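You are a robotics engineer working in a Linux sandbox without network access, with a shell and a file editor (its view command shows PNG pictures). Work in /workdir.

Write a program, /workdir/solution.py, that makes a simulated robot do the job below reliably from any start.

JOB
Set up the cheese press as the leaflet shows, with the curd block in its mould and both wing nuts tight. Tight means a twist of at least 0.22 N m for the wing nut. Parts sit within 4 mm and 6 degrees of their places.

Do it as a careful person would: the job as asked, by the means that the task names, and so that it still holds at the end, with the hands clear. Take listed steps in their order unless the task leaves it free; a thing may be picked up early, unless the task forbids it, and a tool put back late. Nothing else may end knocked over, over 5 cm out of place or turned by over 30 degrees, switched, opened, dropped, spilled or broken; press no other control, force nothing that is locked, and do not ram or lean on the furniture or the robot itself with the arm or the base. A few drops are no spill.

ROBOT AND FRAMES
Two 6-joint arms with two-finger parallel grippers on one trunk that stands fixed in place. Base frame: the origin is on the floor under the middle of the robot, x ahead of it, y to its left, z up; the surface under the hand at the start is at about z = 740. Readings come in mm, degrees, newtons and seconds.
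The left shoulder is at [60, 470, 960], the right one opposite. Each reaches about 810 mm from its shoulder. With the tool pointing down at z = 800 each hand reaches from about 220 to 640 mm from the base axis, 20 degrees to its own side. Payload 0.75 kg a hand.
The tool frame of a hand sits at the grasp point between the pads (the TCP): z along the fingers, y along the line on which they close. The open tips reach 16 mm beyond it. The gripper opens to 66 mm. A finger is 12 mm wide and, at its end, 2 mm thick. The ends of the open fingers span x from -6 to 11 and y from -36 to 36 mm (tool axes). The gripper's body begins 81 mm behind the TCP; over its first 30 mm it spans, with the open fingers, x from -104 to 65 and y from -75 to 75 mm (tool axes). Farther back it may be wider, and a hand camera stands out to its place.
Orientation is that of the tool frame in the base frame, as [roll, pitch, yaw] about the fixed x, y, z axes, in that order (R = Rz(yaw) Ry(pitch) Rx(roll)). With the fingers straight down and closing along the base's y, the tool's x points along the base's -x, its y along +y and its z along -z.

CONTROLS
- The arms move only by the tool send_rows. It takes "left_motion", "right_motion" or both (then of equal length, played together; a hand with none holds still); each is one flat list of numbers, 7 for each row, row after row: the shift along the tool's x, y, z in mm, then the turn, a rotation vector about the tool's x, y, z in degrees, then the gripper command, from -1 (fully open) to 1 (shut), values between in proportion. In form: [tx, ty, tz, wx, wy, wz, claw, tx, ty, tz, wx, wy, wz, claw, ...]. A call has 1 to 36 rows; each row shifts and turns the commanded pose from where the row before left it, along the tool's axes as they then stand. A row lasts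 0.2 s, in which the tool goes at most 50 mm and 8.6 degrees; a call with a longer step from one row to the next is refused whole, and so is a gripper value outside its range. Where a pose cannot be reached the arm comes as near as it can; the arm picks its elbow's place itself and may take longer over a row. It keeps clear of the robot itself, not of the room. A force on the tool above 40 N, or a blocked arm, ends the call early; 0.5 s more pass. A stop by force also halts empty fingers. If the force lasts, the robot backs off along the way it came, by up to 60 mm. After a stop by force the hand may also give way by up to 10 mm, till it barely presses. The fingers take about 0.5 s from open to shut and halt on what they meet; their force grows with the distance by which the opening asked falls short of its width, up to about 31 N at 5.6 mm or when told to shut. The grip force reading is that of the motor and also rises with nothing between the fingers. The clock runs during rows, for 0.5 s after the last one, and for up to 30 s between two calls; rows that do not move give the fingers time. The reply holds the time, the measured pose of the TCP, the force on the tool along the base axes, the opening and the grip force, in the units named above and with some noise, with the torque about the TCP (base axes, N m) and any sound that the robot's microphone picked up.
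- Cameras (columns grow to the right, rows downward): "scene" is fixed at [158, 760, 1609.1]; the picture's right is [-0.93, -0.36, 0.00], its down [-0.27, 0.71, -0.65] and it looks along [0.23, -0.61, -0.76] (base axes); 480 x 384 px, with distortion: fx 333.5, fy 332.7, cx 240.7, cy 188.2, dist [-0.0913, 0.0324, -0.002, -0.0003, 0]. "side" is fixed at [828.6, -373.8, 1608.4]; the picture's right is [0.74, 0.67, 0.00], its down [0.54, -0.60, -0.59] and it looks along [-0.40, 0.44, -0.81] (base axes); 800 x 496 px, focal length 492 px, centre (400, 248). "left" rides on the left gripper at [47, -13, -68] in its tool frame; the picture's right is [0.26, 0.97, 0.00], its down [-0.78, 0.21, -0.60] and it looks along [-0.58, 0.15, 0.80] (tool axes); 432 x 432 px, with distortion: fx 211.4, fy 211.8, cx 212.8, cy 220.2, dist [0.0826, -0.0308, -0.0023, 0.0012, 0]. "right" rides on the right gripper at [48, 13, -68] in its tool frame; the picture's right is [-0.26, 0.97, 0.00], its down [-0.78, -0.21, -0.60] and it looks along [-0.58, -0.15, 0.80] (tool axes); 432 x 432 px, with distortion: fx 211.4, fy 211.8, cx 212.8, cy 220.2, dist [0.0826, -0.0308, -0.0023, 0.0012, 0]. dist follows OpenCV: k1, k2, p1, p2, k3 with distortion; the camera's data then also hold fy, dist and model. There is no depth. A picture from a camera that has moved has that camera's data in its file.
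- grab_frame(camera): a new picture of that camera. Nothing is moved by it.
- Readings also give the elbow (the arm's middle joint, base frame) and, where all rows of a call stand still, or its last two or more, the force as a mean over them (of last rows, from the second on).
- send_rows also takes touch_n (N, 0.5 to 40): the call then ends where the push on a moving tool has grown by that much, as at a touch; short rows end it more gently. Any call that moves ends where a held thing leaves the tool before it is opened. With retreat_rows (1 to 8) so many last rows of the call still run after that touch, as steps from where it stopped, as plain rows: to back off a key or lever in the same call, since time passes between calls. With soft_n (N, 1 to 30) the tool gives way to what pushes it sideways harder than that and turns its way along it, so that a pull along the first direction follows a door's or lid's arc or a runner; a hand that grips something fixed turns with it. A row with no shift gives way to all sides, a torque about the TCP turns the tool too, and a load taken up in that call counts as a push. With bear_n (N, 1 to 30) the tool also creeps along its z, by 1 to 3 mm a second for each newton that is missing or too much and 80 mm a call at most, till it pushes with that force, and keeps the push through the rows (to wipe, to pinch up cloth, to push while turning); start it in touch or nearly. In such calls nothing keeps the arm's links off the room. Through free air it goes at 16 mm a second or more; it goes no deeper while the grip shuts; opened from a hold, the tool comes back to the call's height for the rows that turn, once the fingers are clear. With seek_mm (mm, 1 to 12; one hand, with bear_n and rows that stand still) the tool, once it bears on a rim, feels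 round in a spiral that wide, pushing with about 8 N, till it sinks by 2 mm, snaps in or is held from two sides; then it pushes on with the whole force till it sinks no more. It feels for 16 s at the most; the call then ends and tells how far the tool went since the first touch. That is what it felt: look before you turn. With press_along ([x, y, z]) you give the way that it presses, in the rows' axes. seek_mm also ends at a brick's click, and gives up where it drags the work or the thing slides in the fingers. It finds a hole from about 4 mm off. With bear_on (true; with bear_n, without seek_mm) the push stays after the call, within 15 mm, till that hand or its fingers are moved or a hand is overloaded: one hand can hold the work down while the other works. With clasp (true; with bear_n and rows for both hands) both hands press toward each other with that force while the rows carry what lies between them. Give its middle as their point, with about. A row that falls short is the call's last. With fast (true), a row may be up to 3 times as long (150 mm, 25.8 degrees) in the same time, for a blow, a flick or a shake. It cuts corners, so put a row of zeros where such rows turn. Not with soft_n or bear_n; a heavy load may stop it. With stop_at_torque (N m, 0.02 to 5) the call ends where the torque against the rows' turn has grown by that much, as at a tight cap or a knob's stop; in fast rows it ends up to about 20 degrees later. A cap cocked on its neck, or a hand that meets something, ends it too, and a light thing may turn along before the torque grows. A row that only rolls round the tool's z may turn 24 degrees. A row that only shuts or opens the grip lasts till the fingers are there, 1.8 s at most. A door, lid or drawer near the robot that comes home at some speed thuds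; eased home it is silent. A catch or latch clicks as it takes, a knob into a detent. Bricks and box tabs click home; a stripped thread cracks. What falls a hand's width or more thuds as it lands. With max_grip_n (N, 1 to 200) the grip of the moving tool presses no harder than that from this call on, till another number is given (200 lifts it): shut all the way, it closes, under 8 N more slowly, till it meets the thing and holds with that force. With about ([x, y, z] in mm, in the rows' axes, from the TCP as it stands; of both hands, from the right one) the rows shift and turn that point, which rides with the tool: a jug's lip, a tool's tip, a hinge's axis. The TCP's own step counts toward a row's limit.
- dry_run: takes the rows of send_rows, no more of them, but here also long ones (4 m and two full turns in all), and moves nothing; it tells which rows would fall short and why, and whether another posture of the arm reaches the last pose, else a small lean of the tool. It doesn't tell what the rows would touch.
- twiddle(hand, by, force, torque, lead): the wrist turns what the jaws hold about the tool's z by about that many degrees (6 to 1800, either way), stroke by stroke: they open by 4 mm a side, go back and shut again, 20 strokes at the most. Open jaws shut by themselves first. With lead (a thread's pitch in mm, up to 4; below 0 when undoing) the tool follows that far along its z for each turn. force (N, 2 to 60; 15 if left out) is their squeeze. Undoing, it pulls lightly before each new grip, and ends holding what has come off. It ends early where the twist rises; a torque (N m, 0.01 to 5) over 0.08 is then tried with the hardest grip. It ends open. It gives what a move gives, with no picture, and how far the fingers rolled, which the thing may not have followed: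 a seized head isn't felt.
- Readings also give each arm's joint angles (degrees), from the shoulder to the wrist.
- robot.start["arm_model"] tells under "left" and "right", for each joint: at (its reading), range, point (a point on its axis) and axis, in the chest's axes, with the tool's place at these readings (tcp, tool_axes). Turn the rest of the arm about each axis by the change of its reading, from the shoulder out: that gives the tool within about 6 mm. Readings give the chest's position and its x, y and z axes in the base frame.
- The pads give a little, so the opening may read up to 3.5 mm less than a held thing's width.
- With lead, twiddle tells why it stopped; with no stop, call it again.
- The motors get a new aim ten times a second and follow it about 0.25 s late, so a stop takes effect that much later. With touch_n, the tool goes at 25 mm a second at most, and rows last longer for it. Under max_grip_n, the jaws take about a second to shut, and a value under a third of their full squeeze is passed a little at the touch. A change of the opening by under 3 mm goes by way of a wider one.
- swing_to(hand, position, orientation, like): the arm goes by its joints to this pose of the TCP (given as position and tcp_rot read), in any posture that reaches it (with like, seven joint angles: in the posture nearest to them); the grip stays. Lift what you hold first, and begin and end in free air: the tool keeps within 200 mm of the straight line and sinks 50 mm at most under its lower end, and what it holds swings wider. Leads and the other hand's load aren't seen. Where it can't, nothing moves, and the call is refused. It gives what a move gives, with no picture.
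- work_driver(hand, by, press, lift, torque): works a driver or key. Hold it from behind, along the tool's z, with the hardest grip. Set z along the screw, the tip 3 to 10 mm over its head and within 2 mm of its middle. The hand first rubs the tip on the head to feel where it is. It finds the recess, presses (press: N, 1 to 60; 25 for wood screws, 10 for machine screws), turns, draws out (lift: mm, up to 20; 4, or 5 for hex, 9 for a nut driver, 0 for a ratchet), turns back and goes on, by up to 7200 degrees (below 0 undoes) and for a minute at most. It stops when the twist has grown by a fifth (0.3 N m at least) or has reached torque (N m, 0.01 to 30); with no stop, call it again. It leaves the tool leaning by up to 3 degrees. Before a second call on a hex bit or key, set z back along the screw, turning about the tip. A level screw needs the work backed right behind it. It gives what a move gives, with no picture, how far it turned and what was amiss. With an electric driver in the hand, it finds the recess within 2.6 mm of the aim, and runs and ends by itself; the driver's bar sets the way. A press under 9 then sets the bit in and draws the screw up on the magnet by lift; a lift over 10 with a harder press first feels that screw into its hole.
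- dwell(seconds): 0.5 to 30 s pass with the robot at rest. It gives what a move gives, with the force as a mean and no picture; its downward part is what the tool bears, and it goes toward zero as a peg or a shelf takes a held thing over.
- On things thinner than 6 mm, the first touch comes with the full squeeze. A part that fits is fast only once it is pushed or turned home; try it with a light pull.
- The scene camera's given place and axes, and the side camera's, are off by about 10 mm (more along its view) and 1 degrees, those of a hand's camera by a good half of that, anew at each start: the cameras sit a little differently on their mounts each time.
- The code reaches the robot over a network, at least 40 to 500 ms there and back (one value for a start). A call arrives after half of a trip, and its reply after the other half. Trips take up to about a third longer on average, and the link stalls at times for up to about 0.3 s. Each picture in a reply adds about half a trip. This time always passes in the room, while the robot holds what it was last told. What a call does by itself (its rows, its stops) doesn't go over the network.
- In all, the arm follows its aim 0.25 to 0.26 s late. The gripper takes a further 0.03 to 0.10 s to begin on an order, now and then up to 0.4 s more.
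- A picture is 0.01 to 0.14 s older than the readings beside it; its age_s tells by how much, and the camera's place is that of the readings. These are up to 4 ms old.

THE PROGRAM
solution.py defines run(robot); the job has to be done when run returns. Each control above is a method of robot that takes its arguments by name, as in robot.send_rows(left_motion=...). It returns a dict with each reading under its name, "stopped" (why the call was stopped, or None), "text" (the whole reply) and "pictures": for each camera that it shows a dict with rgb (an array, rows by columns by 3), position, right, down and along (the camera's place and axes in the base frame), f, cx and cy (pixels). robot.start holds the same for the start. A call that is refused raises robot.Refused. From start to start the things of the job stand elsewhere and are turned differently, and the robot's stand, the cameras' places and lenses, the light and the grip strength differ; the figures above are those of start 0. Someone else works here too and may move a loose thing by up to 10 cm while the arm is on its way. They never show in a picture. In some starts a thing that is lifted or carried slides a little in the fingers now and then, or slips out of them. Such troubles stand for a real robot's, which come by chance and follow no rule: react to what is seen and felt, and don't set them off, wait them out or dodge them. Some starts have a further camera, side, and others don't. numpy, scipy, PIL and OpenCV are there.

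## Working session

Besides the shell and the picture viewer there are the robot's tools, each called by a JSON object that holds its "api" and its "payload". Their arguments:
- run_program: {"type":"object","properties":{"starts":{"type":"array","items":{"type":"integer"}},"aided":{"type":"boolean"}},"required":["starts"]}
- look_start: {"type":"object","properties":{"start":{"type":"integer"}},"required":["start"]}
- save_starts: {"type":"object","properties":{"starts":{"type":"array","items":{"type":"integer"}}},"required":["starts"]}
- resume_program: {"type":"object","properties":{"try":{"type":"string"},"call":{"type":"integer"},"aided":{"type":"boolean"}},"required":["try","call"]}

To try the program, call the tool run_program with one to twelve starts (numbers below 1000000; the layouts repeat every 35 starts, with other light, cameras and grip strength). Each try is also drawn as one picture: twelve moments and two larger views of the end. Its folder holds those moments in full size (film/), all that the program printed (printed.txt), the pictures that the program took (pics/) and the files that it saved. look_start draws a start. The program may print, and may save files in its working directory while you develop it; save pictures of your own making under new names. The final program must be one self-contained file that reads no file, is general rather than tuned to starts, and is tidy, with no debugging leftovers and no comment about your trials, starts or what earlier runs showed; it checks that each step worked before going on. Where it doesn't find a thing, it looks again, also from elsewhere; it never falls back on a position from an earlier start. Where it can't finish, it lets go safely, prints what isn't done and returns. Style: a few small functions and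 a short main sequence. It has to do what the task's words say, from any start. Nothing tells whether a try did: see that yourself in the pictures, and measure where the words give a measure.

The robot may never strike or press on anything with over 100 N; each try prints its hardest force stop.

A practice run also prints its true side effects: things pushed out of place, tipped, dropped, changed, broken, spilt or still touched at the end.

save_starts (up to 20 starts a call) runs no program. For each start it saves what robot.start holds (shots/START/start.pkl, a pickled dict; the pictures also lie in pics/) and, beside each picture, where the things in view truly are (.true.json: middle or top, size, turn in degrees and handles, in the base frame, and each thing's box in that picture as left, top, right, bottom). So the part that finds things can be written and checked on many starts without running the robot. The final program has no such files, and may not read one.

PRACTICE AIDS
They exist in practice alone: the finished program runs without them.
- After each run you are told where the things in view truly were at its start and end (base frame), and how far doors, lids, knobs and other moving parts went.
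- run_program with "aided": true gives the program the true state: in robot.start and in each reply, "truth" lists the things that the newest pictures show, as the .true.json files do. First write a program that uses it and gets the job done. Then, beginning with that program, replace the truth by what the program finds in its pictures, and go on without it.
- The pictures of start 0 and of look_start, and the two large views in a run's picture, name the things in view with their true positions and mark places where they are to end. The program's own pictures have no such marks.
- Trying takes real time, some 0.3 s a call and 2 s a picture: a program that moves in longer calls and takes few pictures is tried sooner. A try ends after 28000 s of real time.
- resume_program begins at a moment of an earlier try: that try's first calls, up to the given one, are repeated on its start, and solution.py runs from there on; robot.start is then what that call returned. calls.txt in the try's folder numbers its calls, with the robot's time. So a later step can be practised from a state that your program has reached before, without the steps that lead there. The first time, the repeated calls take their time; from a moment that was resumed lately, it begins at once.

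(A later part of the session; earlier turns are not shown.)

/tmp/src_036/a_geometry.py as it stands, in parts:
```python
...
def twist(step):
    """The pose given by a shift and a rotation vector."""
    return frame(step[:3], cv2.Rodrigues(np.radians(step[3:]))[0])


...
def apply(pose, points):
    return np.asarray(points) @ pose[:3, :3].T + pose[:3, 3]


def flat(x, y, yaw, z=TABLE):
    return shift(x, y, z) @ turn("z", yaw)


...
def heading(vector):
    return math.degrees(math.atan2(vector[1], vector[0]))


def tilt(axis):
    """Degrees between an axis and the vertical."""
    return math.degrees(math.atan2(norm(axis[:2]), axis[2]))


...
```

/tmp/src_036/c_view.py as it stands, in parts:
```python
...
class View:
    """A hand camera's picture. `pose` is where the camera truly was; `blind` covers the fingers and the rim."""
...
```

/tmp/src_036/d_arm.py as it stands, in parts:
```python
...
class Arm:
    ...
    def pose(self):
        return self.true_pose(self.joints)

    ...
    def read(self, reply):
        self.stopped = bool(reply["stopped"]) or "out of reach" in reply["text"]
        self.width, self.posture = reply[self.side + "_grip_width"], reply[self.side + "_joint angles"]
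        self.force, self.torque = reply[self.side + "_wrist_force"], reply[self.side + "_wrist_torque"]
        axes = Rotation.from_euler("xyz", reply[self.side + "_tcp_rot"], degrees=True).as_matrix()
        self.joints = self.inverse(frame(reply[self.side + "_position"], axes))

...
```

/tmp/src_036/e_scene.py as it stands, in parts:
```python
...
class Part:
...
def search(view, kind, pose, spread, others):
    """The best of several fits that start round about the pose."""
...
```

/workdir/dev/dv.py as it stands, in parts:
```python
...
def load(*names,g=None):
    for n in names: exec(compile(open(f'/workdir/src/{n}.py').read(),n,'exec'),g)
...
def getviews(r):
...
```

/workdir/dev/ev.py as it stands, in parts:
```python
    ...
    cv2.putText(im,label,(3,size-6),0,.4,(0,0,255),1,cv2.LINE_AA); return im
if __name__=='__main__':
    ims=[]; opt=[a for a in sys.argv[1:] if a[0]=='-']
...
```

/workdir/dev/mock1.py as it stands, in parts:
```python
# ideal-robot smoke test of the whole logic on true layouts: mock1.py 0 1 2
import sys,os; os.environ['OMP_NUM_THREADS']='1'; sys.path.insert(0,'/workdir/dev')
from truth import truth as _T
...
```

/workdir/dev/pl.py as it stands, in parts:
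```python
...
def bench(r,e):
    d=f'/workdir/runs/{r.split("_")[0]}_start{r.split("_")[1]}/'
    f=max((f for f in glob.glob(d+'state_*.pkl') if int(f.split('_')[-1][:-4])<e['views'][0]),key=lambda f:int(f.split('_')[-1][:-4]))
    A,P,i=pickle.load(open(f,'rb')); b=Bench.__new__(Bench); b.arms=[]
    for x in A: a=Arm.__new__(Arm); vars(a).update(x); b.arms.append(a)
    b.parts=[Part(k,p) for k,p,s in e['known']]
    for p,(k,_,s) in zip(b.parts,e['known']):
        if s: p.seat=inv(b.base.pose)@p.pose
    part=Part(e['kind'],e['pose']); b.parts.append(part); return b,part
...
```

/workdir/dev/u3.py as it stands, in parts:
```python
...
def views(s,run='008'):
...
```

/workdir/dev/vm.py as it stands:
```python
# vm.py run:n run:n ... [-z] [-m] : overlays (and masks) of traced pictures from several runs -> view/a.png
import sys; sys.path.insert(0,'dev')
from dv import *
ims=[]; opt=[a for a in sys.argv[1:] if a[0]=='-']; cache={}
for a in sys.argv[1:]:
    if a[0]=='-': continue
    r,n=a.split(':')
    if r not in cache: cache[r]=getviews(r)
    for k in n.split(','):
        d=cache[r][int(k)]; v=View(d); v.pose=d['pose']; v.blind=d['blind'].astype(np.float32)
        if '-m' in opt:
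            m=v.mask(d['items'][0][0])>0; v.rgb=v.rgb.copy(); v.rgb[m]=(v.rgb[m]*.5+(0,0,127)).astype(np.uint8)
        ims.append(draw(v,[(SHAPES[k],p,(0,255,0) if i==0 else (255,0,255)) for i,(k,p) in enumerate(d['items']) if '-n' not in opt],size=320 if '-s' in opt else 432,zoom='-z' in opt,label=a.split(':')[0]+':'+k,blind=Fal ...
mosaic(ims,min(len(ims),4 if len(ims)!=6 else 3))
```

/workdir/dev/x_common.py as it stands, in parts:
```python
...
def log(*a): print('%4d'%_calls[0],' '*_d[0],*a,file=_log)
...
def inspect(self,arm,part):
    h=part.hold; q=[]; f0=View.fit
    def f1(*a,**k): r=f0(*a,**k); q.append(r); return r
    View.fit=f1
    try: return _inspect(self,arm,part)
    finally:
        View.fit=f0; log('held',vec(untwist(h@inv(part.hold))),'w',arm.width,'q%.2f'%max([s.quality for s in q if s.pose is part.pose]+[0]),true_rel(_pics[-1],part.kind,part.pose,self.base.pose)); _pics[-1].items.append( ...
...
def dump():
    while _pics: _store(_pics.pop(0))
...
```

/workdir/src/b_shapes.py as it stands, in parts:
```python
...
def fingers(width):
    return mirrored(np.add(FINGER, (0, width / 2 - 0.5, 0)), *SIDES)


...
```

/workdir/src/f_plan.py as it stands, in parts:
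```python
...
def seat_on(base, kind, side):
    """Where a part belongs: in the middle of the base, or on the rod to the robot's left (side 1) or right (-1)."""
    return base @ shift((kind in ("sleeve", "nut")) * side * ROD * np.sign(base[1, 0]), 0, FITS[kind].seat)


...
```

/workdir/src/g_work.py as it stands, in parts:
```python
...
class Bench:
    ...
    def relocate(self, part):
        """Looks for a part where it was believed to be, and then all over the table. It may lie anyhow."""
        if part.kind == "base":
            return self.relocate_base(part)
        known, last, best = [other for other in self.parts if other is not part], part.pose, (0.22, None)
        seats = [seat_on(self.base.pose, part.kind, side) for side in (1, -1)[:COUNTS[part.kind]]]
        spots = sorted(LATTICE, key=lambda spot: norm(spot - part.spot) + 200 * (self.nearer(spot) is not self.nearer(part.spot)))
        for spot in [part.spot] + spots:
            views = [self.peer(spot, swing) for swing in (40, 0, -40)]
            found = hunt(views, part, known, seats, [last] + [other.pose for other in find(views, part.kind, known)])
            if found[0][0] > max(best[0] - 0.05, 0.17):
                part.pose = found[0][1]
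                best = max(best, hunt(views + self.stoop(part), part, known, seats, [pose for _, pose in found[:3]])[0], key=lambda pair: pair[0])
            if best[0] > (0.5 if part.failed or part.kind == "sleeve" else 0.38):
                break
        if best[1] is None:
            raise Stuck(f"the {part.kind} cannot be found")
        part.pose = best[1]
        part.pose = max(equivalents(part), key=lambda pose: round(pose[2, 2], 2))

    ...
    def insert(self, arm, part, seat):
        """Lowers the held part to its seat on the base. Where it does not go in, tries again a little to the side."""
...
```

View /workdir/view/a.png

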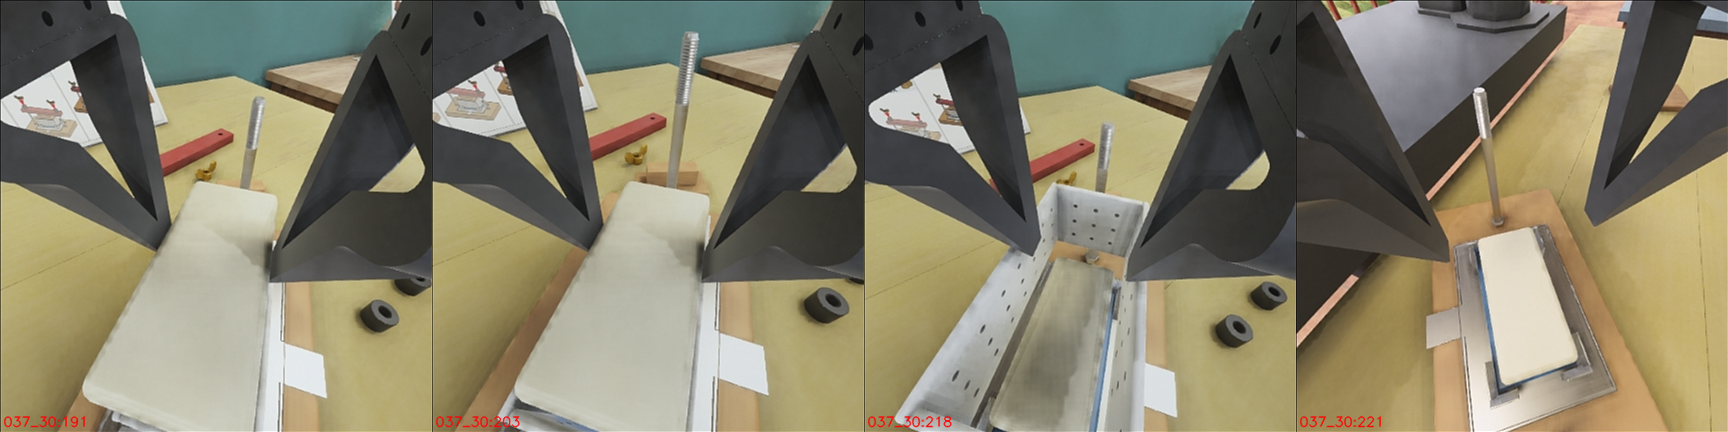

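```bash
cd /workdir; cat dev/dv.py | head -30; cat > /tmp/t1.py <<'EOF'
import sys; sys.path.insert(0,'/workdir/dev')
from dv import *
import pickle
V=getviews('037_30'); A,P,i=pickle.load(open('/workdir/runs/037_start30/state_218.pkl','rb'))
M=A[0]['mount']
for n in (189,191,203,218):
    T=V[n]['pose']@inv(M); print(n,T[:3,3].round(1),'tip',apply(T,np.vstack(fingers(46)))[:,2].min().round(1)-740,'tilt',round(tilt(-T[:,2]),1),[ (k,t['centre'],t['tilt']) for k,t in V[n]['truth'] if k in('mould','curd')],V[n]['joints'].round(1))
EOF
python3 /tmp/t1.py; cat dev/n4.py | head -30
```

```text
import pickle,glob,sys,time,json
import numpy as np
np.set_printoptions(suppress=True,linewidth=200,precision=2)
def load(*names,g=None):
    for n in names: exec(compile(open(f'/workdir/src/{n}.py').read(),n,'exec'),g)
load('a_geometry','b_shapes','c_view',g=globals())
def mosaic(ims,n,f='/workdir/view/a.png'):
    ims=list(ims)
    while len(ims)%n: ims.append(ims[0]*0)
    cv2.imwrite(f,np.vstack([np.hstack(ims[i:i+n]) for i in range(0,len(ims),n)]))
def draw(v,items,size=432,zoom=False,label='',blind=True):
    P=[(v.outline(s,T)[1],c) for s,T,c in items]; c=np.array([215.5,215.5]); r=216
    if zoom and sum(len(p) for p,_ in P):
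        uv=np.vstack([p for p,_ in P]); c=(uv.min(0)+uv.max(0))/2; r=np.ptp(uv,axis=0).max()/2+10
    s=size/2/r; M=np.array([[-s,0,size/2+s*c[0]],[0,-s,size/2+s*c[1]]])
    im=v.rgb[...,::-1].copy()
    if blind: im[...,2]=np.clip(im[...,2]+40*v.blind,0,255)
    im=cv2.warpAffine(im,M,(size,size),flags=cv2.INTER_CUBIC if s>=1 else cv2.INTER_AREA)
    for p,col in P:
        for u in p: cv2.circle(im,tuple(((M@np.r_[u,1])*8).round().astype(int).tolist()),5,col,-1,cv2.LINE_AA,3)
    cv2.putText(im,label,(3,size-6),0,.45,(0,0,255),1,cv2.LINE_AA)
    return im
def getviews(r):
    import os
    d=f'/workdir/runs/{r.split("_")[0]}_start{r.split("_")[1]}/'
    if os.path.exists(d+'views.pkl'): return {x['n']:x for x in pickle.load(open(d+'views.pkl','rb'))}
    V={}
    if os.path.exists(d+'views.seq'):
        with open(d+'views.seq','rb') as f:
            while f.peek(1): x=pickle.load(f); V[x['n']]=x
189 [343.9 -59.3 920.3] tip 164.39999999999998 tilt 9.7 [('mould', [335.0, -53.0, 812.0], 0), ('curd', [331.0, -51.0, 897.0], 4)] [-63.7 -29.   27.8   5.7  83.5 -12.3]
191 [349.1 -57.6 887.1] tip 131.20000000000005 tilt 8.3 [('mould', [335.0, -53.0, 812.0], 0), ('curd', [336.0, -49.0, 864.0], 2)] [-63.  -26.7  29.5   5.   80.8 -11.3]
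203 [346.8 -63.  860.8] tip 105.10000000000002 tilt 7.4 [('mould', [335.0, -53.0, 812.0], 0), ('curd', [334.0, -54.0, 838.0], 2)] [-63.5 -23.4  28.2   5.3  79.7 -12.4]
218 [348.3 -67.3 897.9] tip 142.0 tilt 9.4 [('mould', [335.0, -56.0, 864.0], 3), ('curd', [337.0, -53.0, 807.0], 0)] [-63.7 -24.8  24.    5.7  83.4 -12.4]
import re,glob,sys,numpy as np
kind=sys.argv[1]
for f in sorted(sum((glob.glob(f'/workdir/runs/{r}*/trace.txt') for r in sys.argv[2:]),[])):
    L=open(f).read().split('\n'); k=None
    for i,l in enumerate(L):
        if ' pick ' in l: k=l.split()[2].split('(')[0]; how=l.split()[4]
        if l.endswith(' insert') and k==kind:
            out=[]; seen=0
            for x in L[i+1:]:
                if 'see base' in x and 'err' in x and not seen: err=re.search(r'err\[(.*?)\]',x)[1]
                if 'trimmed' in x and not seen: seen=1; out.append('err[%s] trim'%err+x.split('trimmed')[1]); continue
                if seen and 'sunk' in x: out.append(x.split('sunk ')[1].split(' F')[0])
                if seen and 'held' in x: out.append('| '+(re.search(r'true.*?t\d+',x) or [''])[0]); break
                if '!!' in x: out.append(x.split('!!')[1]); break
            print(f.split('/')[-2][:3]+'_'+f.split('/')[-2][9:],l.split()[0],how,*out)
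```

```bash
cd /workdir; grep -v "aligned" runs/037_start24/trace.txt | awk '/persist install block/{f=1} /persist install bar/{f=0} f' | cut -c1-170 | head -90; grep -B8 -A3 "has shifted" runs/037_start28/trace.txt | cut -c1-170
```

```text
 351  persist install block
 354   see base [0.0 2.4 1.7 -0.2 -0.3 0.1] q0.35 sh0.57 
 354   pick block(455,-339,740|18 t1) R0 c0.5 ->(339,-45,826|126 t0)
 356    see block [-0.5 -0.1 0.2 -0.1 0.0 0.1] q0.35 sh1.00 
 360    sunk [-1.4 0.7 -0.2] F [0.0 -0.3 1.9]
 362   insert
 364    held [-0.2 0.1 0.6 -0.3 0.4 -0.0] w 21.2 q0.26 true[2.5 1.9 136.0] y0 t1 err[-0.6 0.4 1.1]
 364    !! Mishap the block has shifted in the fingers 
 365   put_down
 374    sunk [0.2 -0.9 2.8] F [-4.5 -0.5 14.1]
 378    see block [-0.7 -0.9 -0.2 -0.1 -0.5 -0.4] q0.31 sh0.95 
 380   see base [0.1 -0.1 -0.1 0.0 0.1 -0.0] q0.41 sh0.53 
 380   pick block(510,-342,740|16 t1) R0 c0.5 ->(337,-47,828|126 t0)
 382    see block [0.0 -0.1 0.0 0.2 -0.0 0.2] q0.34 sh1.00 
 386    sunk [-0.6 1.0 0.1] F [0.9 -0.6 2.0]
 388   insert
 390    held [-0.7 0.1 0.1 -0.3 1.0 0.1] w 21.2 q0.27 true[1.1 1.6 137.0] y1 t1 err[-0.8 1.1 1.1]
 390    !! Mishap the block has shifted in the fingers 
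 391   put_down
 401    sunk [1.1 -1.0 2.2] F [-5.6 -1.4 15.2]
 405    see block [-1.2 -0.2 -0.3 0.2 -0.8 -0.2] q0.40 sh0.96 
 407   see base [-0.1 -0.2 0.2 0.0 0.0 0.0] q0.40 sh0.55 
 407   pick block(510,-341,740|16 t1) R0 c0.5 ->(337,-47,828|126 t0)
 409    see block [-0.6 -0.6 -0.2 -0.2 0.3 -0.0] q0.32 sh1.00 
 413    sunk [-0.0 -1.1 -0.2] F [1.0 0.8 1.1]
 415   insert
 417    held [0.2 0.3 -0.9 -0.0 0.4 -0.1] w 21.1 q0.27 true[1.7 2.5 138.0] y0 t1 err[-0.5 0.6 -0.6]
 417    !! Mishap the block has shifted in the fingers 
 418   put_down
 430    sunk [1.1 -1.8 1.3] F [-4.4 -1.9 15.0]
 434    see block [1.3 -0.4 -0.1 -0.1 -0.5 -0.2] q0.29 sh0.96 
 436   see base [0.2 0.3 -0.2 0.0 -0.1 0.0] q0.35 sh0.55 
 436   pick block(513,-342,740|16 t1) R0 c0.5 ->(338,-47,828|126 t0)
 438    see block [-0.1 0.3 -0.1 0.4 -0.2 0.2] q0.32 sh1.00 
 442    sunk [-1.7 0.9 -0.2] F [1.1 -0.1 1.5]
 444   insert
 446    held [0.5 0.2 -0.1 0.0 0.3 -0.4] w 20.7 q0.25 true[3.4 1.3 138.0] y0 t1 err[-0.6 0.8 -0.6]
 446    !! Mishap the block has shifted in the fingers 
 447   put_down
 459    sunk [1.3 -1.7 0.9] F [-2.8 -1.8 13.6]
 463    see block [1.2 -0.1 -0.2 -0.0 -0.8 -0.2] q0.36 sh0.96 
 465   see base [-0.1 -0.1 -0.0 -0.0 0.1 -0.0] q0.39 sh0.55 
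 465   pick block(513,-342,740|16 t1) R0 c0.5 ->(337,-47,828|126 t0)
 467    see block [-0.1 0.0 0.1 0.4 0.1 0.1] q0.27 sh1.00 
 471    sunk [-0.4 1.1 0.2] F [0.8 0.6 1.1]
 473   insert
 475    held [-0.4 0.2 -0.8 -0.1 1.9 -0.2] w 21.2 q0.30 true[1.1 1.6 138.0] y0 t1 err[0.1 0.2 0.5]
 475    !! Mishap the block has shifted in the fingers 
 476   put_down
 487    sunk [2.6 -0.8 1.5] F [-5.9 -2.0 16.3]
 491    see block [2.0 -0.1 -0.3 0.2 -0.8 -0.8] q0.34 sh0.97 
 493   see base [-0.0 0.1 -0.0 0.0 -0.1 -0.0] q0.42 sh0.56 
 493   pick block(515,-340,740|15 t1) R0 c0.5 ->(337,-47,828|126 t0)
 495    see block [-0.1 -0.2 0.2 0.1 0.2 0.1] q0.31 sh1.00 
 498    sunk [-1.6 1.7 0.1] F [-0.6 0.8 2.0]
 503   insert
 505    held [-1.0 0.1 -1.0 -0.2 2.3 -0.0] w 21.3 q0.31 true[-1.4 -0.2 137.0] y0 t1 err[-0.7 0.3 0.7]
 505    see base [0.2 -0.1 -0.0 0.0 0.1 0.1] q0.42 sh0.35 true[-1.4 -0.2 137.0] y0 t1 err[-1.0 0.5 0.8]
 507    held [0.0 -0.2 -0.2 -0.2 -0.2 -0.1] w 21.3 q0.33 true[-2.2 0.3 115.0] y0 t1 err[-0.3 0.1 0.2]
 507    see base [0.1 -0.2 -0.1 0.0 0.0 0.0] q0.26 sh0.39 true[-2.2 0.3 115.0] y0 t1 err[-0.4 0.4 0.3]
 511    sunk [-0.1 0.1 0.6] F [-0.1 0.6 1.0]
 511    trimmed [-0.1 0.1 0.6]
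 516    sunk [-0.5 0.5 0.8] F [0.0 0.2 7.5]
 517    held [1.7 0.7 -1.6 -0.0 -5.9 -0.5] w 21.3 q0.46 true[1.4 0.2 87.0] y0 t0 err[-1.2 1.5 -1.8]
 520    held [-1.7 0.2 -3.6 -0.2 0.9 0.1] w 21.3 q0.39 true[2.8 0.5 116.0] y1 t5 err[-2.5 1.1 -5.0]
 520    see base [-0.2 -0.1 0.0 -0.0 -0.0 0.0] q0.33 sh0.36 true[2.8 0.5 116.0] y1 t5 err[-2.2 1.2 -5.0]
 523    sunk [0.8 -0.7 0.3] F [-0.1 0.5 -0.4]
 530    trimmed [-0.6 0.5 -4.1]
 533    sunk [4.8 4.5 4.2] F [2.4 1.9 12.6]
 534    held [-4.6 0.3 -2.3 -0.1 2.2 0.0] w 21.0 q0.38 true[1.5 -8.4 96.0] y0 t2 err[-6.2 1.8 -7.9]
 538   see base [0.0 0.4 0.4 -0.0 0.0 -0.0] q0.38 sh0.47 
 538   CHECK block [1.0 0.1 0.4 0.5 -0.4 0.0] q0.43 sh0.94 true[2.3 -8.9 93.0] y1 t16 err[-1.4 8.9 -5.6]
 290   CHECK curd [-1.8 -1.8 -2.3 0.1 0.1 0.2] q0.43 sh0.75 true[-2.1 3.9 47.0] y0 t0 err[3.9 -2.1 -2.3]
 290  persist install block
 293   see base [1.6 0.8 -3.1 1.0 -0.3 -0.2] q0.67 sh0.59 
 293   pick block(695,-154,740|27 t0) R40 c13.9 ->(341,-43,829|126 t1)
 295    see block [2.4 1.0 0.1 -0.1 -0.3 -0.6] q0.70 sh1.00 
 299    sunk [1.7 -0.9 0.5] F [-6.1 -4.4 1.7]
 301   insert
 303    held [-2.3 -0.2 -4.4 -0.2 0.5 0.6] w 21.3 q0.22 true[2.8 0.5 133.0] y1 t2 err[-1.7 0.9 -4.7]
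 303    !! Mishap the block has shifted in the fingers 
 304   put_down
 313    sunk [3.0 -1.7 0.7] F [-1.0 0.4 2.8]
 317    see block [4.7 -0.6 0.6 -0.1 -0.3 0.1] q0.65 sh0.81 
```

```bash
cd /workdir; python3 dev/vm.py 037_24:356,364,517,520,534,538 037_28:303 037_30:233 -n; cp view/a.png view/b.png; python3 dev/vm.py 037_24:356,364,517,520,534,538 037_28:303 037_30:233 -z
```

```text
(no output)
```

View /workdir/view/b.png

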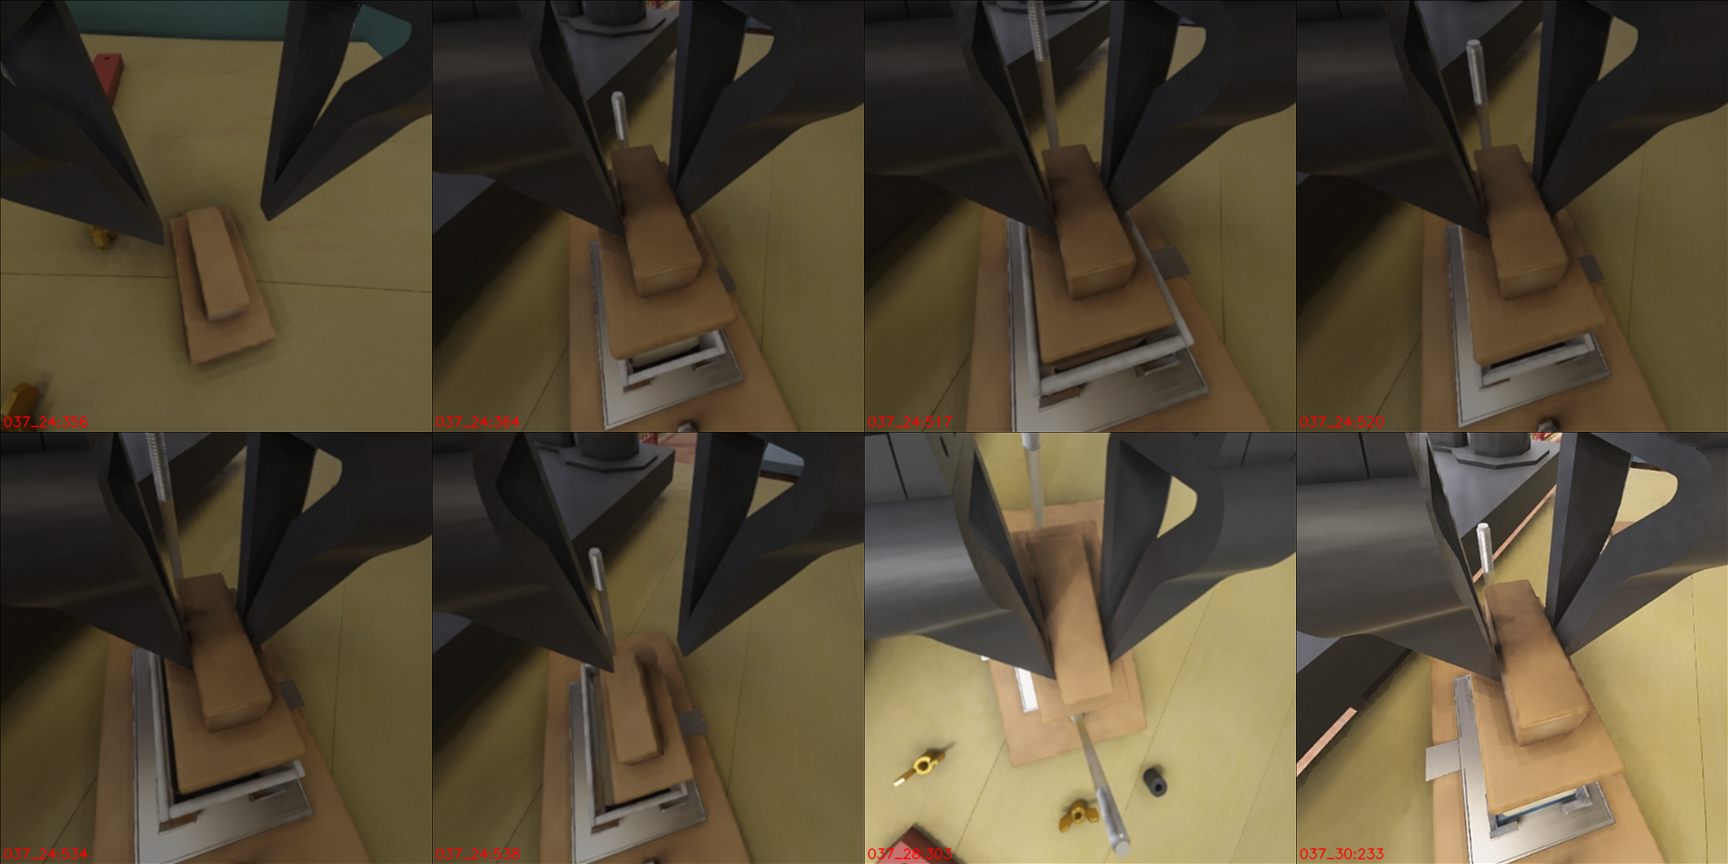

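View /workdir/view/a.png

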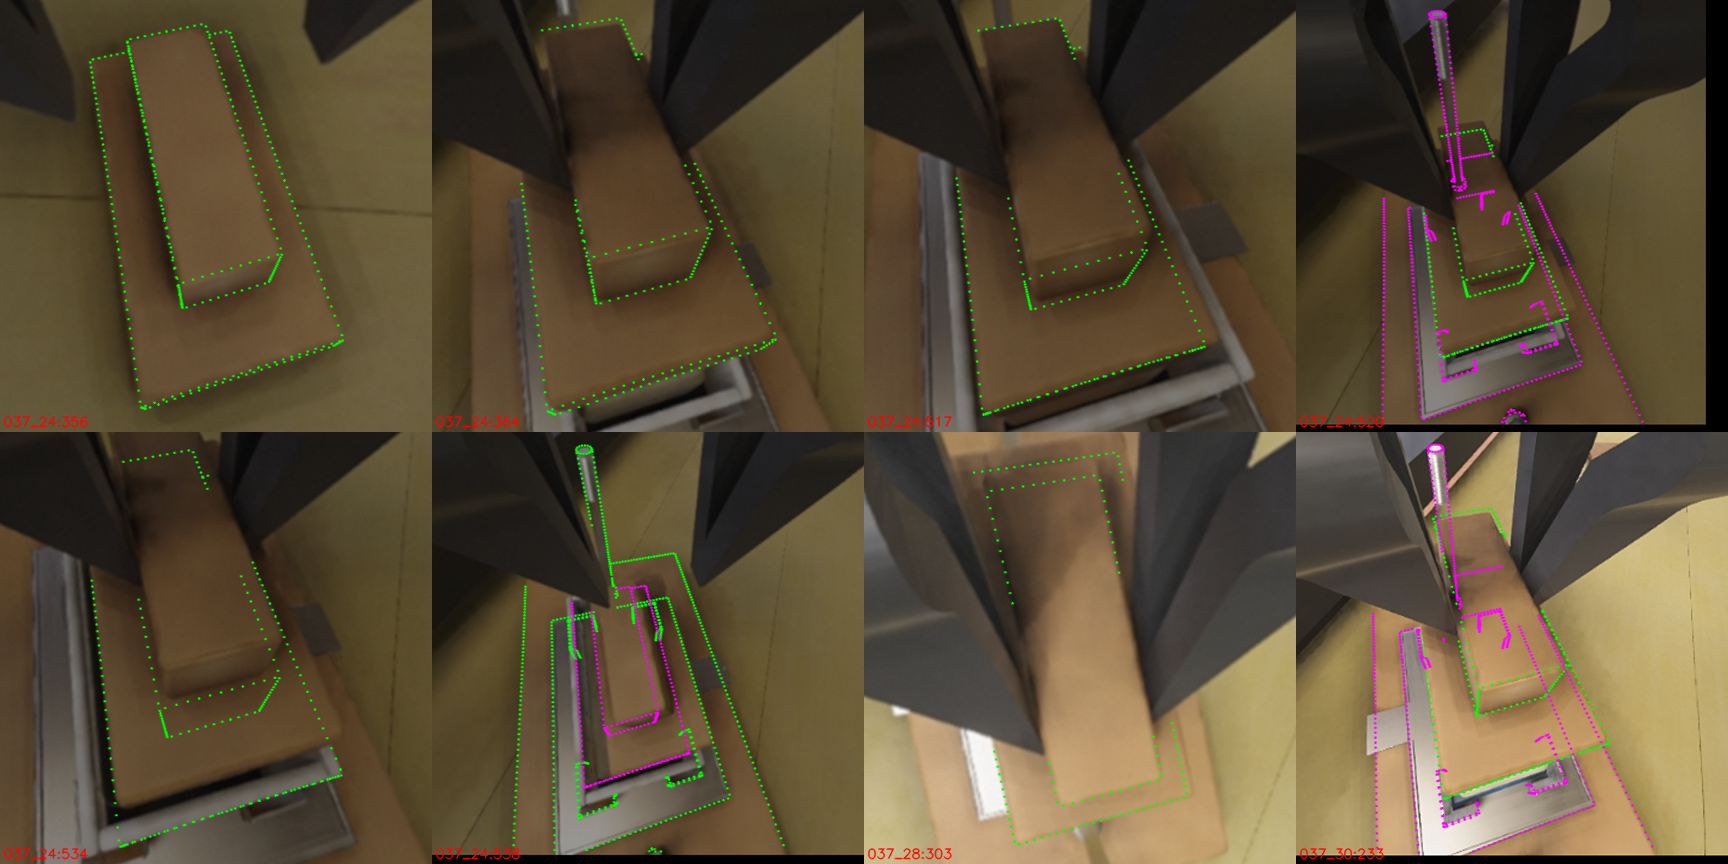

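```bash
cd /workdir; cat > /tmp/t2.py <<'EOF'
import sys; sys.path.insert(0,'/workdir/dev')
from dv import *
import re
for f in sorted(glob.glob('/workdir/runs/0[23]*/views.seq')):
    r=f.split('/')[-2].replace('_start','_')
    if int(r[:3])<29: continue
    V=getviews(r); out=[]
    for side in('left','right'):
        L=np.array([[np.percentile(d['rgb'][::4,::4,1],80),np.median(d['rgb'][::4,::4,1][(abs(np.log((d['rgb'][::4,::4,0]+8.)/(d['rgb'][::4,::4,1]+8.))-.07)<.1)&(abs(np.log((d['rgb'][::4,::4,1]+8.)/(d['rgb'][::4,::4,2]+8.))-.45)<.2)])] for d in V.values() if d['side']==side])
        if len(L): out.append('%s p80 %s tab %s'%(side[0],np.percentile(L[:,0],(5,50,95)).round().astype(int),np.nanpercentile(L[:,1],(5,50,95)).round().astype(int)))
    T=open(f.replace('views.seq','trace.txt')).read(); q=[float(x) for x in re.findall(r'see block.*? q([\d.]+)',T)]
    print(r,*out,'qblock %.2f'%np.median(q) if q else '')
EOF
python3 /tmp/t2.py 2>/dev/null; cat > /tmp/t3.py <<'EOF'
import pickle,numpy as np
L=[]
for n in range(35):
    s=pickle.load(open(f'/workdir/shots/{n}/start.pkl','rb'))
    L+=[int(np.percentile(s['pictures'][h]['rgb'][...,1],80)) for h in('left','right')]
print(sorted(L))
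EOF
python3 /tmp/t3.py
```

```text
034_70 l p80 [128 141 162] tab [129 137 152] r p80 [137 152 166] tab [128 146 158] qblock 0.69
034_72 l p80 [155 162 164] tab [145 151 157] r p80 [142 154 166] tab [128 139 156] 
034_74 l p80 [138 154 160] tab [124 144 154] r p80 [137 149 155] tab [128 134 150] 
034_77 l p80 [137 154 178] tab [120 134 152] r p80 [163 175 185] tab [150 168 182] 
034_82 l p80 [143 159 173] tab [130 145 159] r p80 [142 151 157] tab [125 144 151] 
034_89 l p80 [149 162 179] tab [141 154 168] r p80 [154 166 175] tab [149 157 171] 
035_70 l p80 [122 138 150] tab [118 135 144] r p80 [129 150 168] tab [131 144 163] qblock 0.65
035_72 l p80 [146 161 180] tab [143 152 165] r p80 [129 146 166] tab [121 139 158] qblock 0.72
035_74 l p80 [139 154 173] tab [133 146 156] r p80 [113 138 155] tab [116 132 151] qblock 0.51
035_77 l p80 [129 144 162] tab [121 134 153] r p80 [150 174 190] tab [146 168 184] qblock 0.69
035_82 l p80 [147 163 176] tab [137 155 164] r p80 [119 140 155] tab [120 136 150] qblock 0.79
035_89 l p80 [146 159 179] tab [142 155 170] r p80 [136 156 174] tab [134 152 167] qblock 0.57
036_83 l p80 [148 163 178] tab [141 156 172] r p80 [133 165 184] tab [132 156 178] qblock 0.73
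036_86 l p80 [79 89 99] tab [77 86 93] r p80 [136 152 164] tab [131 145 157] qblock 0.68
036_87 l p80 [141 151 165] tab [131 142 154] r p80 [125 145 170] tab [120 136 154] qblock 0.66
036_88 l p80 [140 150 166] tab [134 144 159] r p80 [163 180 195] tab [153 172 187] qblock 0.77
036_91 l p80 [134 148 164] tab [130 146 157] r p80 [118 145 160] tab [114 138 158] qblock 0.46
036_92 l p80 [141 158 174] tab [136 151 168] r p80 [138 158 177] tab [137 153 170] qblock 0.68
037_23 l p80 [140 156 165] tab [132 149 158] r p80 [133 156 172] tab [132 149 165] qblock 0.75
037_24 l p80 [152 170 182] tab [146 162 173] r p80 [ 81  94 103] tab [79 90 99] qblock 0.34
037_25 l p80 [130 146 157] tab [118 129 142] r p80 [125 151 174] tab [125 144 162] qblock 0.67
037_27 l p80 [166 177 191] tab [156 170 182] r p80 [143 167 185] tab [134 158 175] qblock 0.75
037_28 l p80 [142 157 171] tab [135 155 167] r p80 [141 159 179] tab [140 154 173] qblock 0.65
037_30 l p80 [153 173 184] tab [149 164 173] r p80 [151 178 199] tab [153 172 193] qblock 0.71
[95, 127, 133, 137, 139, 140, 140, 141, 141, 143, 144, 146, 147, 148, 148, 148, 148, 148, 149, 150, 151, 151, 153, 153, 154, 154, 155, 155, 156, 159, 159, 160, 160, 161, 161, 161, 162, 162, 163, 163, 163, 163, 164, 165, 165, 165, 165, 166, 167, 167, 168, 168, 169, 169, 170, 171, 171, 173, 173, 174, 176, 176, 176, 178, 180, 183, 184, 184, 185, 192]
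```

```bash
cd /workdir; cat > dev/i1.py <<'EOF'
# replay all held-part inspections with the present code: i1.py kind(s) runs...
import sys,os; os.environ['OMP_NUM_THREADS']='1'; sys.path.insert(0,'/workdir/dev')
from dv import *
import re
load('d_arm','e_scene','e_hunt','f_plan','g_work',g=globals())
MID=dict(base=87.5,grid=6,mould=25,curd=20,block=20,bar=9,sleeve=10,nut=12)
def cases(runs):
    out=[]
    for f in sorted(sum((glob.glob(f'/workdir/runs/{r}*/views.seq') for r in runs),[])):
        r=f.split('/')[-2].replace('_start','_'); c=f'/tmp/held_{r}.pkl'
        if not os.path.exists(c):
            V=getviews(r); S=sorted(glob.glob(f.replace('views.seq','state_*.pkl')),key=lambda s:int(s.split('_')[-1][:-4])); A=pickle.load(open(S[-1],'rb'))[0]; C=[]; cur=None
            for l in open(f.replace('views.seq','trace.txt')):
                w=l.split()
                if len(w)>1 and w[1]=='insert': cur=[]; C.append(cur)
                if len(w)>1 and w[1]=='held' and cur is not None and int(w[0]) in V:
                    n=int(w[0]); d=V[n]; ch=np.array(re.search(r'\[(.*?)\]',l)[1].split(),float); k,p=[it for it in d['items'] if it[0]!='base'][0]
                    base=[it[1] for m in sorted(V) if m<=n for it in V[m]['items'] if it[0]=='base'][-1]
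                    cur.append(dict(r=r,n=n,view=d,kind=k,old=p,believed=p@inv(twist(ch)),base=base,mount=A[d['side']=='right']['mount']))
            pickle.dump([x for x in C if x],open(c,'wb'))
        out+=pickle.load(open(c,'rb'))
    return out
def error(c,pose):
    T=[t for k,t in c['view']['truth'] if k==c['kind']]; B=[t for k,t in c['view']['truth'] if k=='base']
    if not T or not B: return None
    mid=apply(pose,(0,0,MID[c['kind']])); t=min(T,key=lambda t:norm(t['centre']-mid)); b=B[0]
    yaw=min((b['yaw']+d for d in(0,180)),key=lambda y:abs((y-heading(c['base'][:,0])+180)%360-180))
    return np.r_[apply(inv(c['base']),mid)-apply(inv(flat(*b['centre'][:2],yaw)),t['centre']),tilt(pose[:,2])-t['tilt']]
class FakeArm: pass
def mkview(d): v=View(d); v.pose=d['pose']; v.blind=d['blind'].astype(np.float32); return v
def replay(seq):
    b=Bench.__new__(Bench); kind=seq[0]['kind']; part=Part(kind,None); res=[]
    for i,c in enumerate(seq):
        v=mkview(c['view']); a=FakeArm(); a.look=lambda:v; a.pose=v.pose@inv(c['mount']); order=['grid','mould','curd','block','bar']
        b.parts=[Part('base',c['base'])]+[Part(k,seat_on(c['base'],k,0)) for k in order[:order.index(kind) if kind in order else 5]]+[part]
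        for p in b.parts[1:-1]: p.seat=inv(c['base'])@p.pose
        if i==0: part.hold=inv(c['believed'])@a.pose
        q=[]; f0=View.fit
        def f1(*a,**k): r=f0(*a,**k); q.append(r); return r
        View.fit=f1
        try: b.inspect(a,part); m=''
        except Mishap: m='MISHAP'
        View.fit=f0; res.append((c,error(c,c['old']),error(c,part.pose),max([s.quality for s in q if s.pose is part.pose]+[0]),m,part.pose))
        if m: break
    return res
if __name__=='__main__':
    from multiprocessing import Pool
    kinds=sys.argv[1].split(','); C=[s for s in cases(sys.argv[2:]) if s[0]['kind'] in kinds]
    def job(i): return [(c['r'],c['n'],c['kind'],*x) for c,*x in replay(C[i])]
    R=sum(Pool(2).map(job,range(len(C))),[]); pickle.dump(R,open('/tmp/i1.pkl','wb'))
    for k in kinds:
        X=[x for x in R if x[2]==k and x[3] is not None]; O,N=np.array([x[3] for x in X]),np.array([x[4] for x in X])
        print(k,len(X),'rms old',np.sqrt((O**2).mean(0)),'new',np.sqrt((N**2).mean(0)),'q',np.percentile([x[5] for x in X],(0,5,50)))
        for x in X:
            if x[6] or max(abs(x[3]).max(),abs(x[4]).max())>3: print('  ',x[0],x[1],x[3].round(1),x[4].round(1),'q%.2f'%x[5],x[6])
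EOF
time python3 dev/i1.py block,curd,mould,grid,bar,sleeve,nut 034 035 036 037
```

```text
block 58 rms old [1.34 0.65 1.83 1.52] new [1.   0.58 1.28 1.12] q [0.22 0.27 0.46]
   035_70 339 [-0.1 -0.2  1.9  1.6] [-0.4  0.1  0.7  3.1] q0.56 
   035_82 327 [-2.1  0.  -3.3  0.1] [-2.1  0.  -3.3  0.1] q0.34 
   035_82 329 [-2.5 -0.5 -3.7 -0.6] [-2.4 -0.5 -3.7 -0.6] q0.32 
   036_83 280 [ 0.2 -0.3  3.4  0.8] [ 0.2 -0.3  3.3  0.8] q0.42 
   036_83 290 [-2.3 -0.1  2.3  3.2] [-1.6  0.1  1.1  0.8] q0.55 
   037_23 277 [0.3 0.6 2.7 3.9] [0.3 0.5 2.7 4. ] q0.64 
   037_24 364 [-0.6  0.4  1.1 -0.8] [-0.5  0.5 -0.5 -0.4] q0.27 MISHAP
   037_24 390 [-0.8  1.1  1.1 -0.6] [-0.9  1.1  1.3 -0.7] q0.27 MISHAP
   037_24 417 [-0.5  0.6 -0.6 -0.5] [-0.5  0.6 -0.6 -0.6] q0.27 MISHAP
   037_24 446 [-0.6  0.8 -0.6 -0.6] [-0.5  0.8 -0.5 -0.7] q0.25 MISHAP
   037_24 517 [-1.2  1.5 -1.8  6.4] [-0.9  0.9  0.2  1.1] q0.41 
   037_24 520 [-2.2  1.2 -5.  -4.7] [-1.6  0.1  1.1  1.3] q0.37 
   037_24 534 [-6.2  1.8 -7.9 -0.1] [-1.1  1.  -0.2  0.1] q0.44 
   037_28 303 [-1.7  0.9 -4.7 -1.5] [-1.6  0.9 -4.6 -1.5] q0.22 MISHAP
curd 63 rms old [1.67 0.46 0.76 1.05] new [1.66 0.46 0.73 1.03] q [0.34 0.42 0.57]
   035_70 237 [ 3.4 -0.3 -0.5 -0.1] [ 3.4 -0.3 -0.3  0.2] q0.55 
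   035_70 249 [ 3.3 -0.  -0.3  0.4] [ 3.3 -0.  -0.3  0.4] q0.56 MISHAP
   035_72 252 [-0.7  0.9  1.4  0.6] [-0.7  0.9  1.2  0.8] q0.41 MISHAP
   035_89 289 [-4.5 -0.3  0.2 -0.4] [-4.5 -0.3  0.2 -0.4] q0.61 
   035_89 291 [-4.3 -0.7 -0.  -0.1] [-4.3 -0.7 -0.  -0.1] q0.62 
   035_89 300 [-3.3 -0.1  0.4 -0.8] [-3.3 -0.1  0.4 -0.9] q0.65 
   036_88 268 [ 1.5  0.3 -0.5 -1.8] [ 1.5  0.4 -0.5 -1.8] q0.60 MISHAP
   036_88 312 [ 3.   0.6 -0.8 -0.2] [ 3.   0.5 -0.9 -0.3] q0.69 
   037_23 234 [ 0.1 -0.3 -2.1  4.1] [ 0.1 -0.3 -2.1  4.1] q0.35 
   037_30 189 [-0.3  0.2  1.2 -3.3] [-0.3  0.3  1.2 -3.3] q0.66 
mould 57 rms old [0.59 0.5  0.47 0.56] new [0.6  0.5  0.47 0.56] q [0.32 0.46 0.61]
grid 69 rms old [0.8  0.43 1.16 0.53] new [0.8  0.43 1.16 0.53] q [0.69 0.71 0.78]
bar 67 rms old [ 1.52  0.52  0.68 37.94] new [ 1.52  0.53  0.68 37.94] q [0.88 0.93 0.99]
   036_83 345 [  -3.8   -0.5   -0.6 -179.8] [  -3.9   -0.5   -0.6 -179.8] q1.00 
   036_83 347 [  -4.4    0.7   -0.6 -179.8] [  -4.4    0.7   -0.6 -179.8] q1.00 
   036_83 369 [  -5.1    0.1   -1.1 -178.2] [  -5.5    0.2   -1.2 -178.2] q0.94 
   036_92 403 [ 4.8 -0.1  0.9 -0.5] [ 4.8 -0.1  0.9 -0.5] q0.99 
sleeve 111 rms old [0.53 1.48 1.35 1.23] new [0.56 1.43 1.29 1.18] q [0.4  0.52 0.61]
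   035_77 544 [0.  3.4 1.4 1.3] [0.  3.5 1.6 1.6] q0.63 
   036_91 570 [-0.1  3.2  0.4 -0.7] [-0.1  3.2  0.4 -0.4] q0.61 
   036_91 572 [ 0.1  3.7  1.5 -1. ] [ 0.1  3.7  1.6 -0.9] q0.62 
   036_92 551 [0.3 0.3 3.2 0.4] [0.3 0.3 3.3 0.6] q0.51 
   036_92 553 [-0.7  0.6  3.3 -0.5] [-0.6  0.7  3.5 -0.1] q0.56 
   036_92 568 [ 0.6 -1.1  1.6  3.2] [ 0.6 -1.1  1.6  3.1] q0.49 
   036_92 571 [-0.7  0.2  3.4  0.5] [-0.8  0.3  3.4  0.8] q0.57 
   036_92 599 [-0.1  1.3  3.2 -0.5] [-0.1  1.2  3.1 -0.9] q0.57 
   036_92 615 [-0.  -0.2  1.6  3.9] [ 0.  -0.4  1.1  4.6] q0.47 
   036_92 630 [-0.   0.3  3.8 -1. ] [ 0.   0.2  3.5 -0.7] q0.59 
   037_24 705 [-0.4  3.3  0.5  0.3] [-0.4  3.2  0.4  1.2] q0.61 
   037_24 707 [-0.5  3.4  1.   0.3] [-0.6  3.1  0.6  1.5] q0.54 
nut 95 rms old [3.52 2.31 1.72 4.3 ] new [3.51 2.33 1.74 4.26] q [0.29 0.45 0.72]
   035_72 580 [-0.2  0.5  3.1 -3.4] [-0.2  0.6  3.1 -3.1] q0.79 
   035_74 460 [0.4 0.8 1.5 3.5] [0.3 0.8 1.9 2.9] q0.53 
   035_77 675 [ 1.9 -1.5  2.   3.8] [ 1.9 -1.5  2.   3.6] q0.74 
   035_77 677 [ 1.8 -1.4  2.2 -3.9] [ 1.9 -1.5  2.1 -3.4] q0.75 
   035_89 732 [ 3.8 -0.8  2.2  1.8] [ 3.5 -0.9  1.9  1.4] q0.73 
   035_89 750 [ 3.4 -1.1  2.6  0.6] [ 3.2 -1.1  2.4  0.6] q0.72 
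   035_89 768 [ 4.4 -0.9  2.1  1.3] [ 4.3 -0.9  2.   1.2] q0.71 
   035_89 785 [ 3.3 -0.8  2.   1. ] [ 3.1 -0.9  1.6  1. ] q0.71 
   035_89 798 [ 3.6 -0.3  2.1  1.3] [ 3.5 -0.4  1.9  1.2] q0.70 
   035_89 870 [ 3.8 -0.4  1.7  0.9] [ 3.8 -0.4  1.8  1. ] q0.70 
   035_89 888 [ 4.5 -1.1  1.9  0.1] [ 4.4 -1.1  1.9  0.2] q0.74 
   035_89 901 [ 3.9 -0.9  2.   1.9] [ 3.9 -0.9  2.   1.9] q0.74 
   035_89 921 [ 4.8 -0.1  2.3  0.6] [ 4.7 -0.1  2.2  0.5] q0.72 
   035_89 940 [ 3.4 -0.2  2.7  1.4] [ 3.4 -0.2  2.7  1.4] q0.75 
   036_86 838 [ 1.1  3.  -1.4  1. ] [ 1.   3.  -1.3  1. ] q0.44 
   036_91 642 [1.3 0.5 0.4 3.1] [1.3 0.5 0.4 3.2] q0.45 
   036_91 671 [ 0.5  3.8  0.6 -0.8] [ 0.3  3.9  0.8 -0.7] q0.69 
   036_91 707 [ 6.6  4.6 -0.8  0.5] [ 6.6  4.5 -0.8  0.5] q0.69 
   036_91 709 [ 6.3  5.1  0.4 -0.2] [ 6.3  5.   0.3 -0.5] q0.72 
   036_91 726 [ 6.9  3.8 -1.4  4.8] [ 6.8  3.9 -1.3  4.8] q0.65 
   036_91 747 [ 6.8  4.3 -0.7  0.6] [ 6.8  4.3 -0.5  0.8] q0.75 
   036_91 768 [ 7.6  3.2 -2.  -0.4] [ 7.5  3.4 -1.7 -0.5] q0.70 
   036_91 786 [ 7.4  3.  -1.8 -0.1] [ 7.3  3.1 -1.6 -0.2] q0.74 
   036_91 804 [ 7.2  4.  -1.3  0.6] [ 7.2  3.9 -1.3  0.5] q0.78 
   036_91 858 [ 1.   4.9 -0.7  0.5] [ 0.8  5.1 -0.3  0.8] q0.65 
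   036_91 860 [1.7 3.9 0.  0.4] [1.6 4.  0.1 0.8] q0.66 
   036_92 729 [-1.4 -9.7  0.3 -0.3] [-1.5 -9.7  0.5 -0.4] q0.67 
   037_25 730 [ 0.7  0.3  2.1 -3.6] [ 0.8  0.4  1.8 -3.6] q0.78 
   037_25 749 [ 9.7 -2.5  2.5  2.5] [ 9.7 -2.5  2.4  2.3] q0.67 
   037_25 767 [ 9.7 -2.   1.   0.2] [ 9.8 -2.   1.   0.3] q0.76 
   037_25 777 [ 9.3 -1.6  1.2  0.2] [ 9.4 -1.5  1.1  0.2] q0.78 
   037_25 795 [11.3 10.5  0.1 -0.3] [11.1 10.4  0.4 -0.3] q0.77 
   037_25 809 [14.  -0.4 -0.6 -0.2] [14.1 -0.4 -0.8 -0.1] q0.79 
   037_25 864 [ 0.3 -0.5  2.2 -3.9] [ 0.3 -0.4  1.9 -3.8] q0.78 
   037_25 887 [  4.3   3.2 -11.1 -37.3] [  4.6   3.4 -11.7 -36.9] q0.29 MISHAP
   037_27 699 [-0.2 -1.3  1.1 10.7] [ 0.  -1.   0.7 11.4] q0.53 
   037_27 701 [1.  1.2 1.4 2.1] [0.9 1.  1.9 2.2] q0.84 MISHAP
   037_30 645 [-0.4 -0.6 -1.8  4.7] [-0.4 -0.6 -1.8  4.7] q0.59 
   037_30 647 [-1.   1.   0.6 -3.5] [-1.   1.   0.8 -3.6] q0.53 
real	2m1.110s
user	3m45.228s
sys	0m2.064s
```

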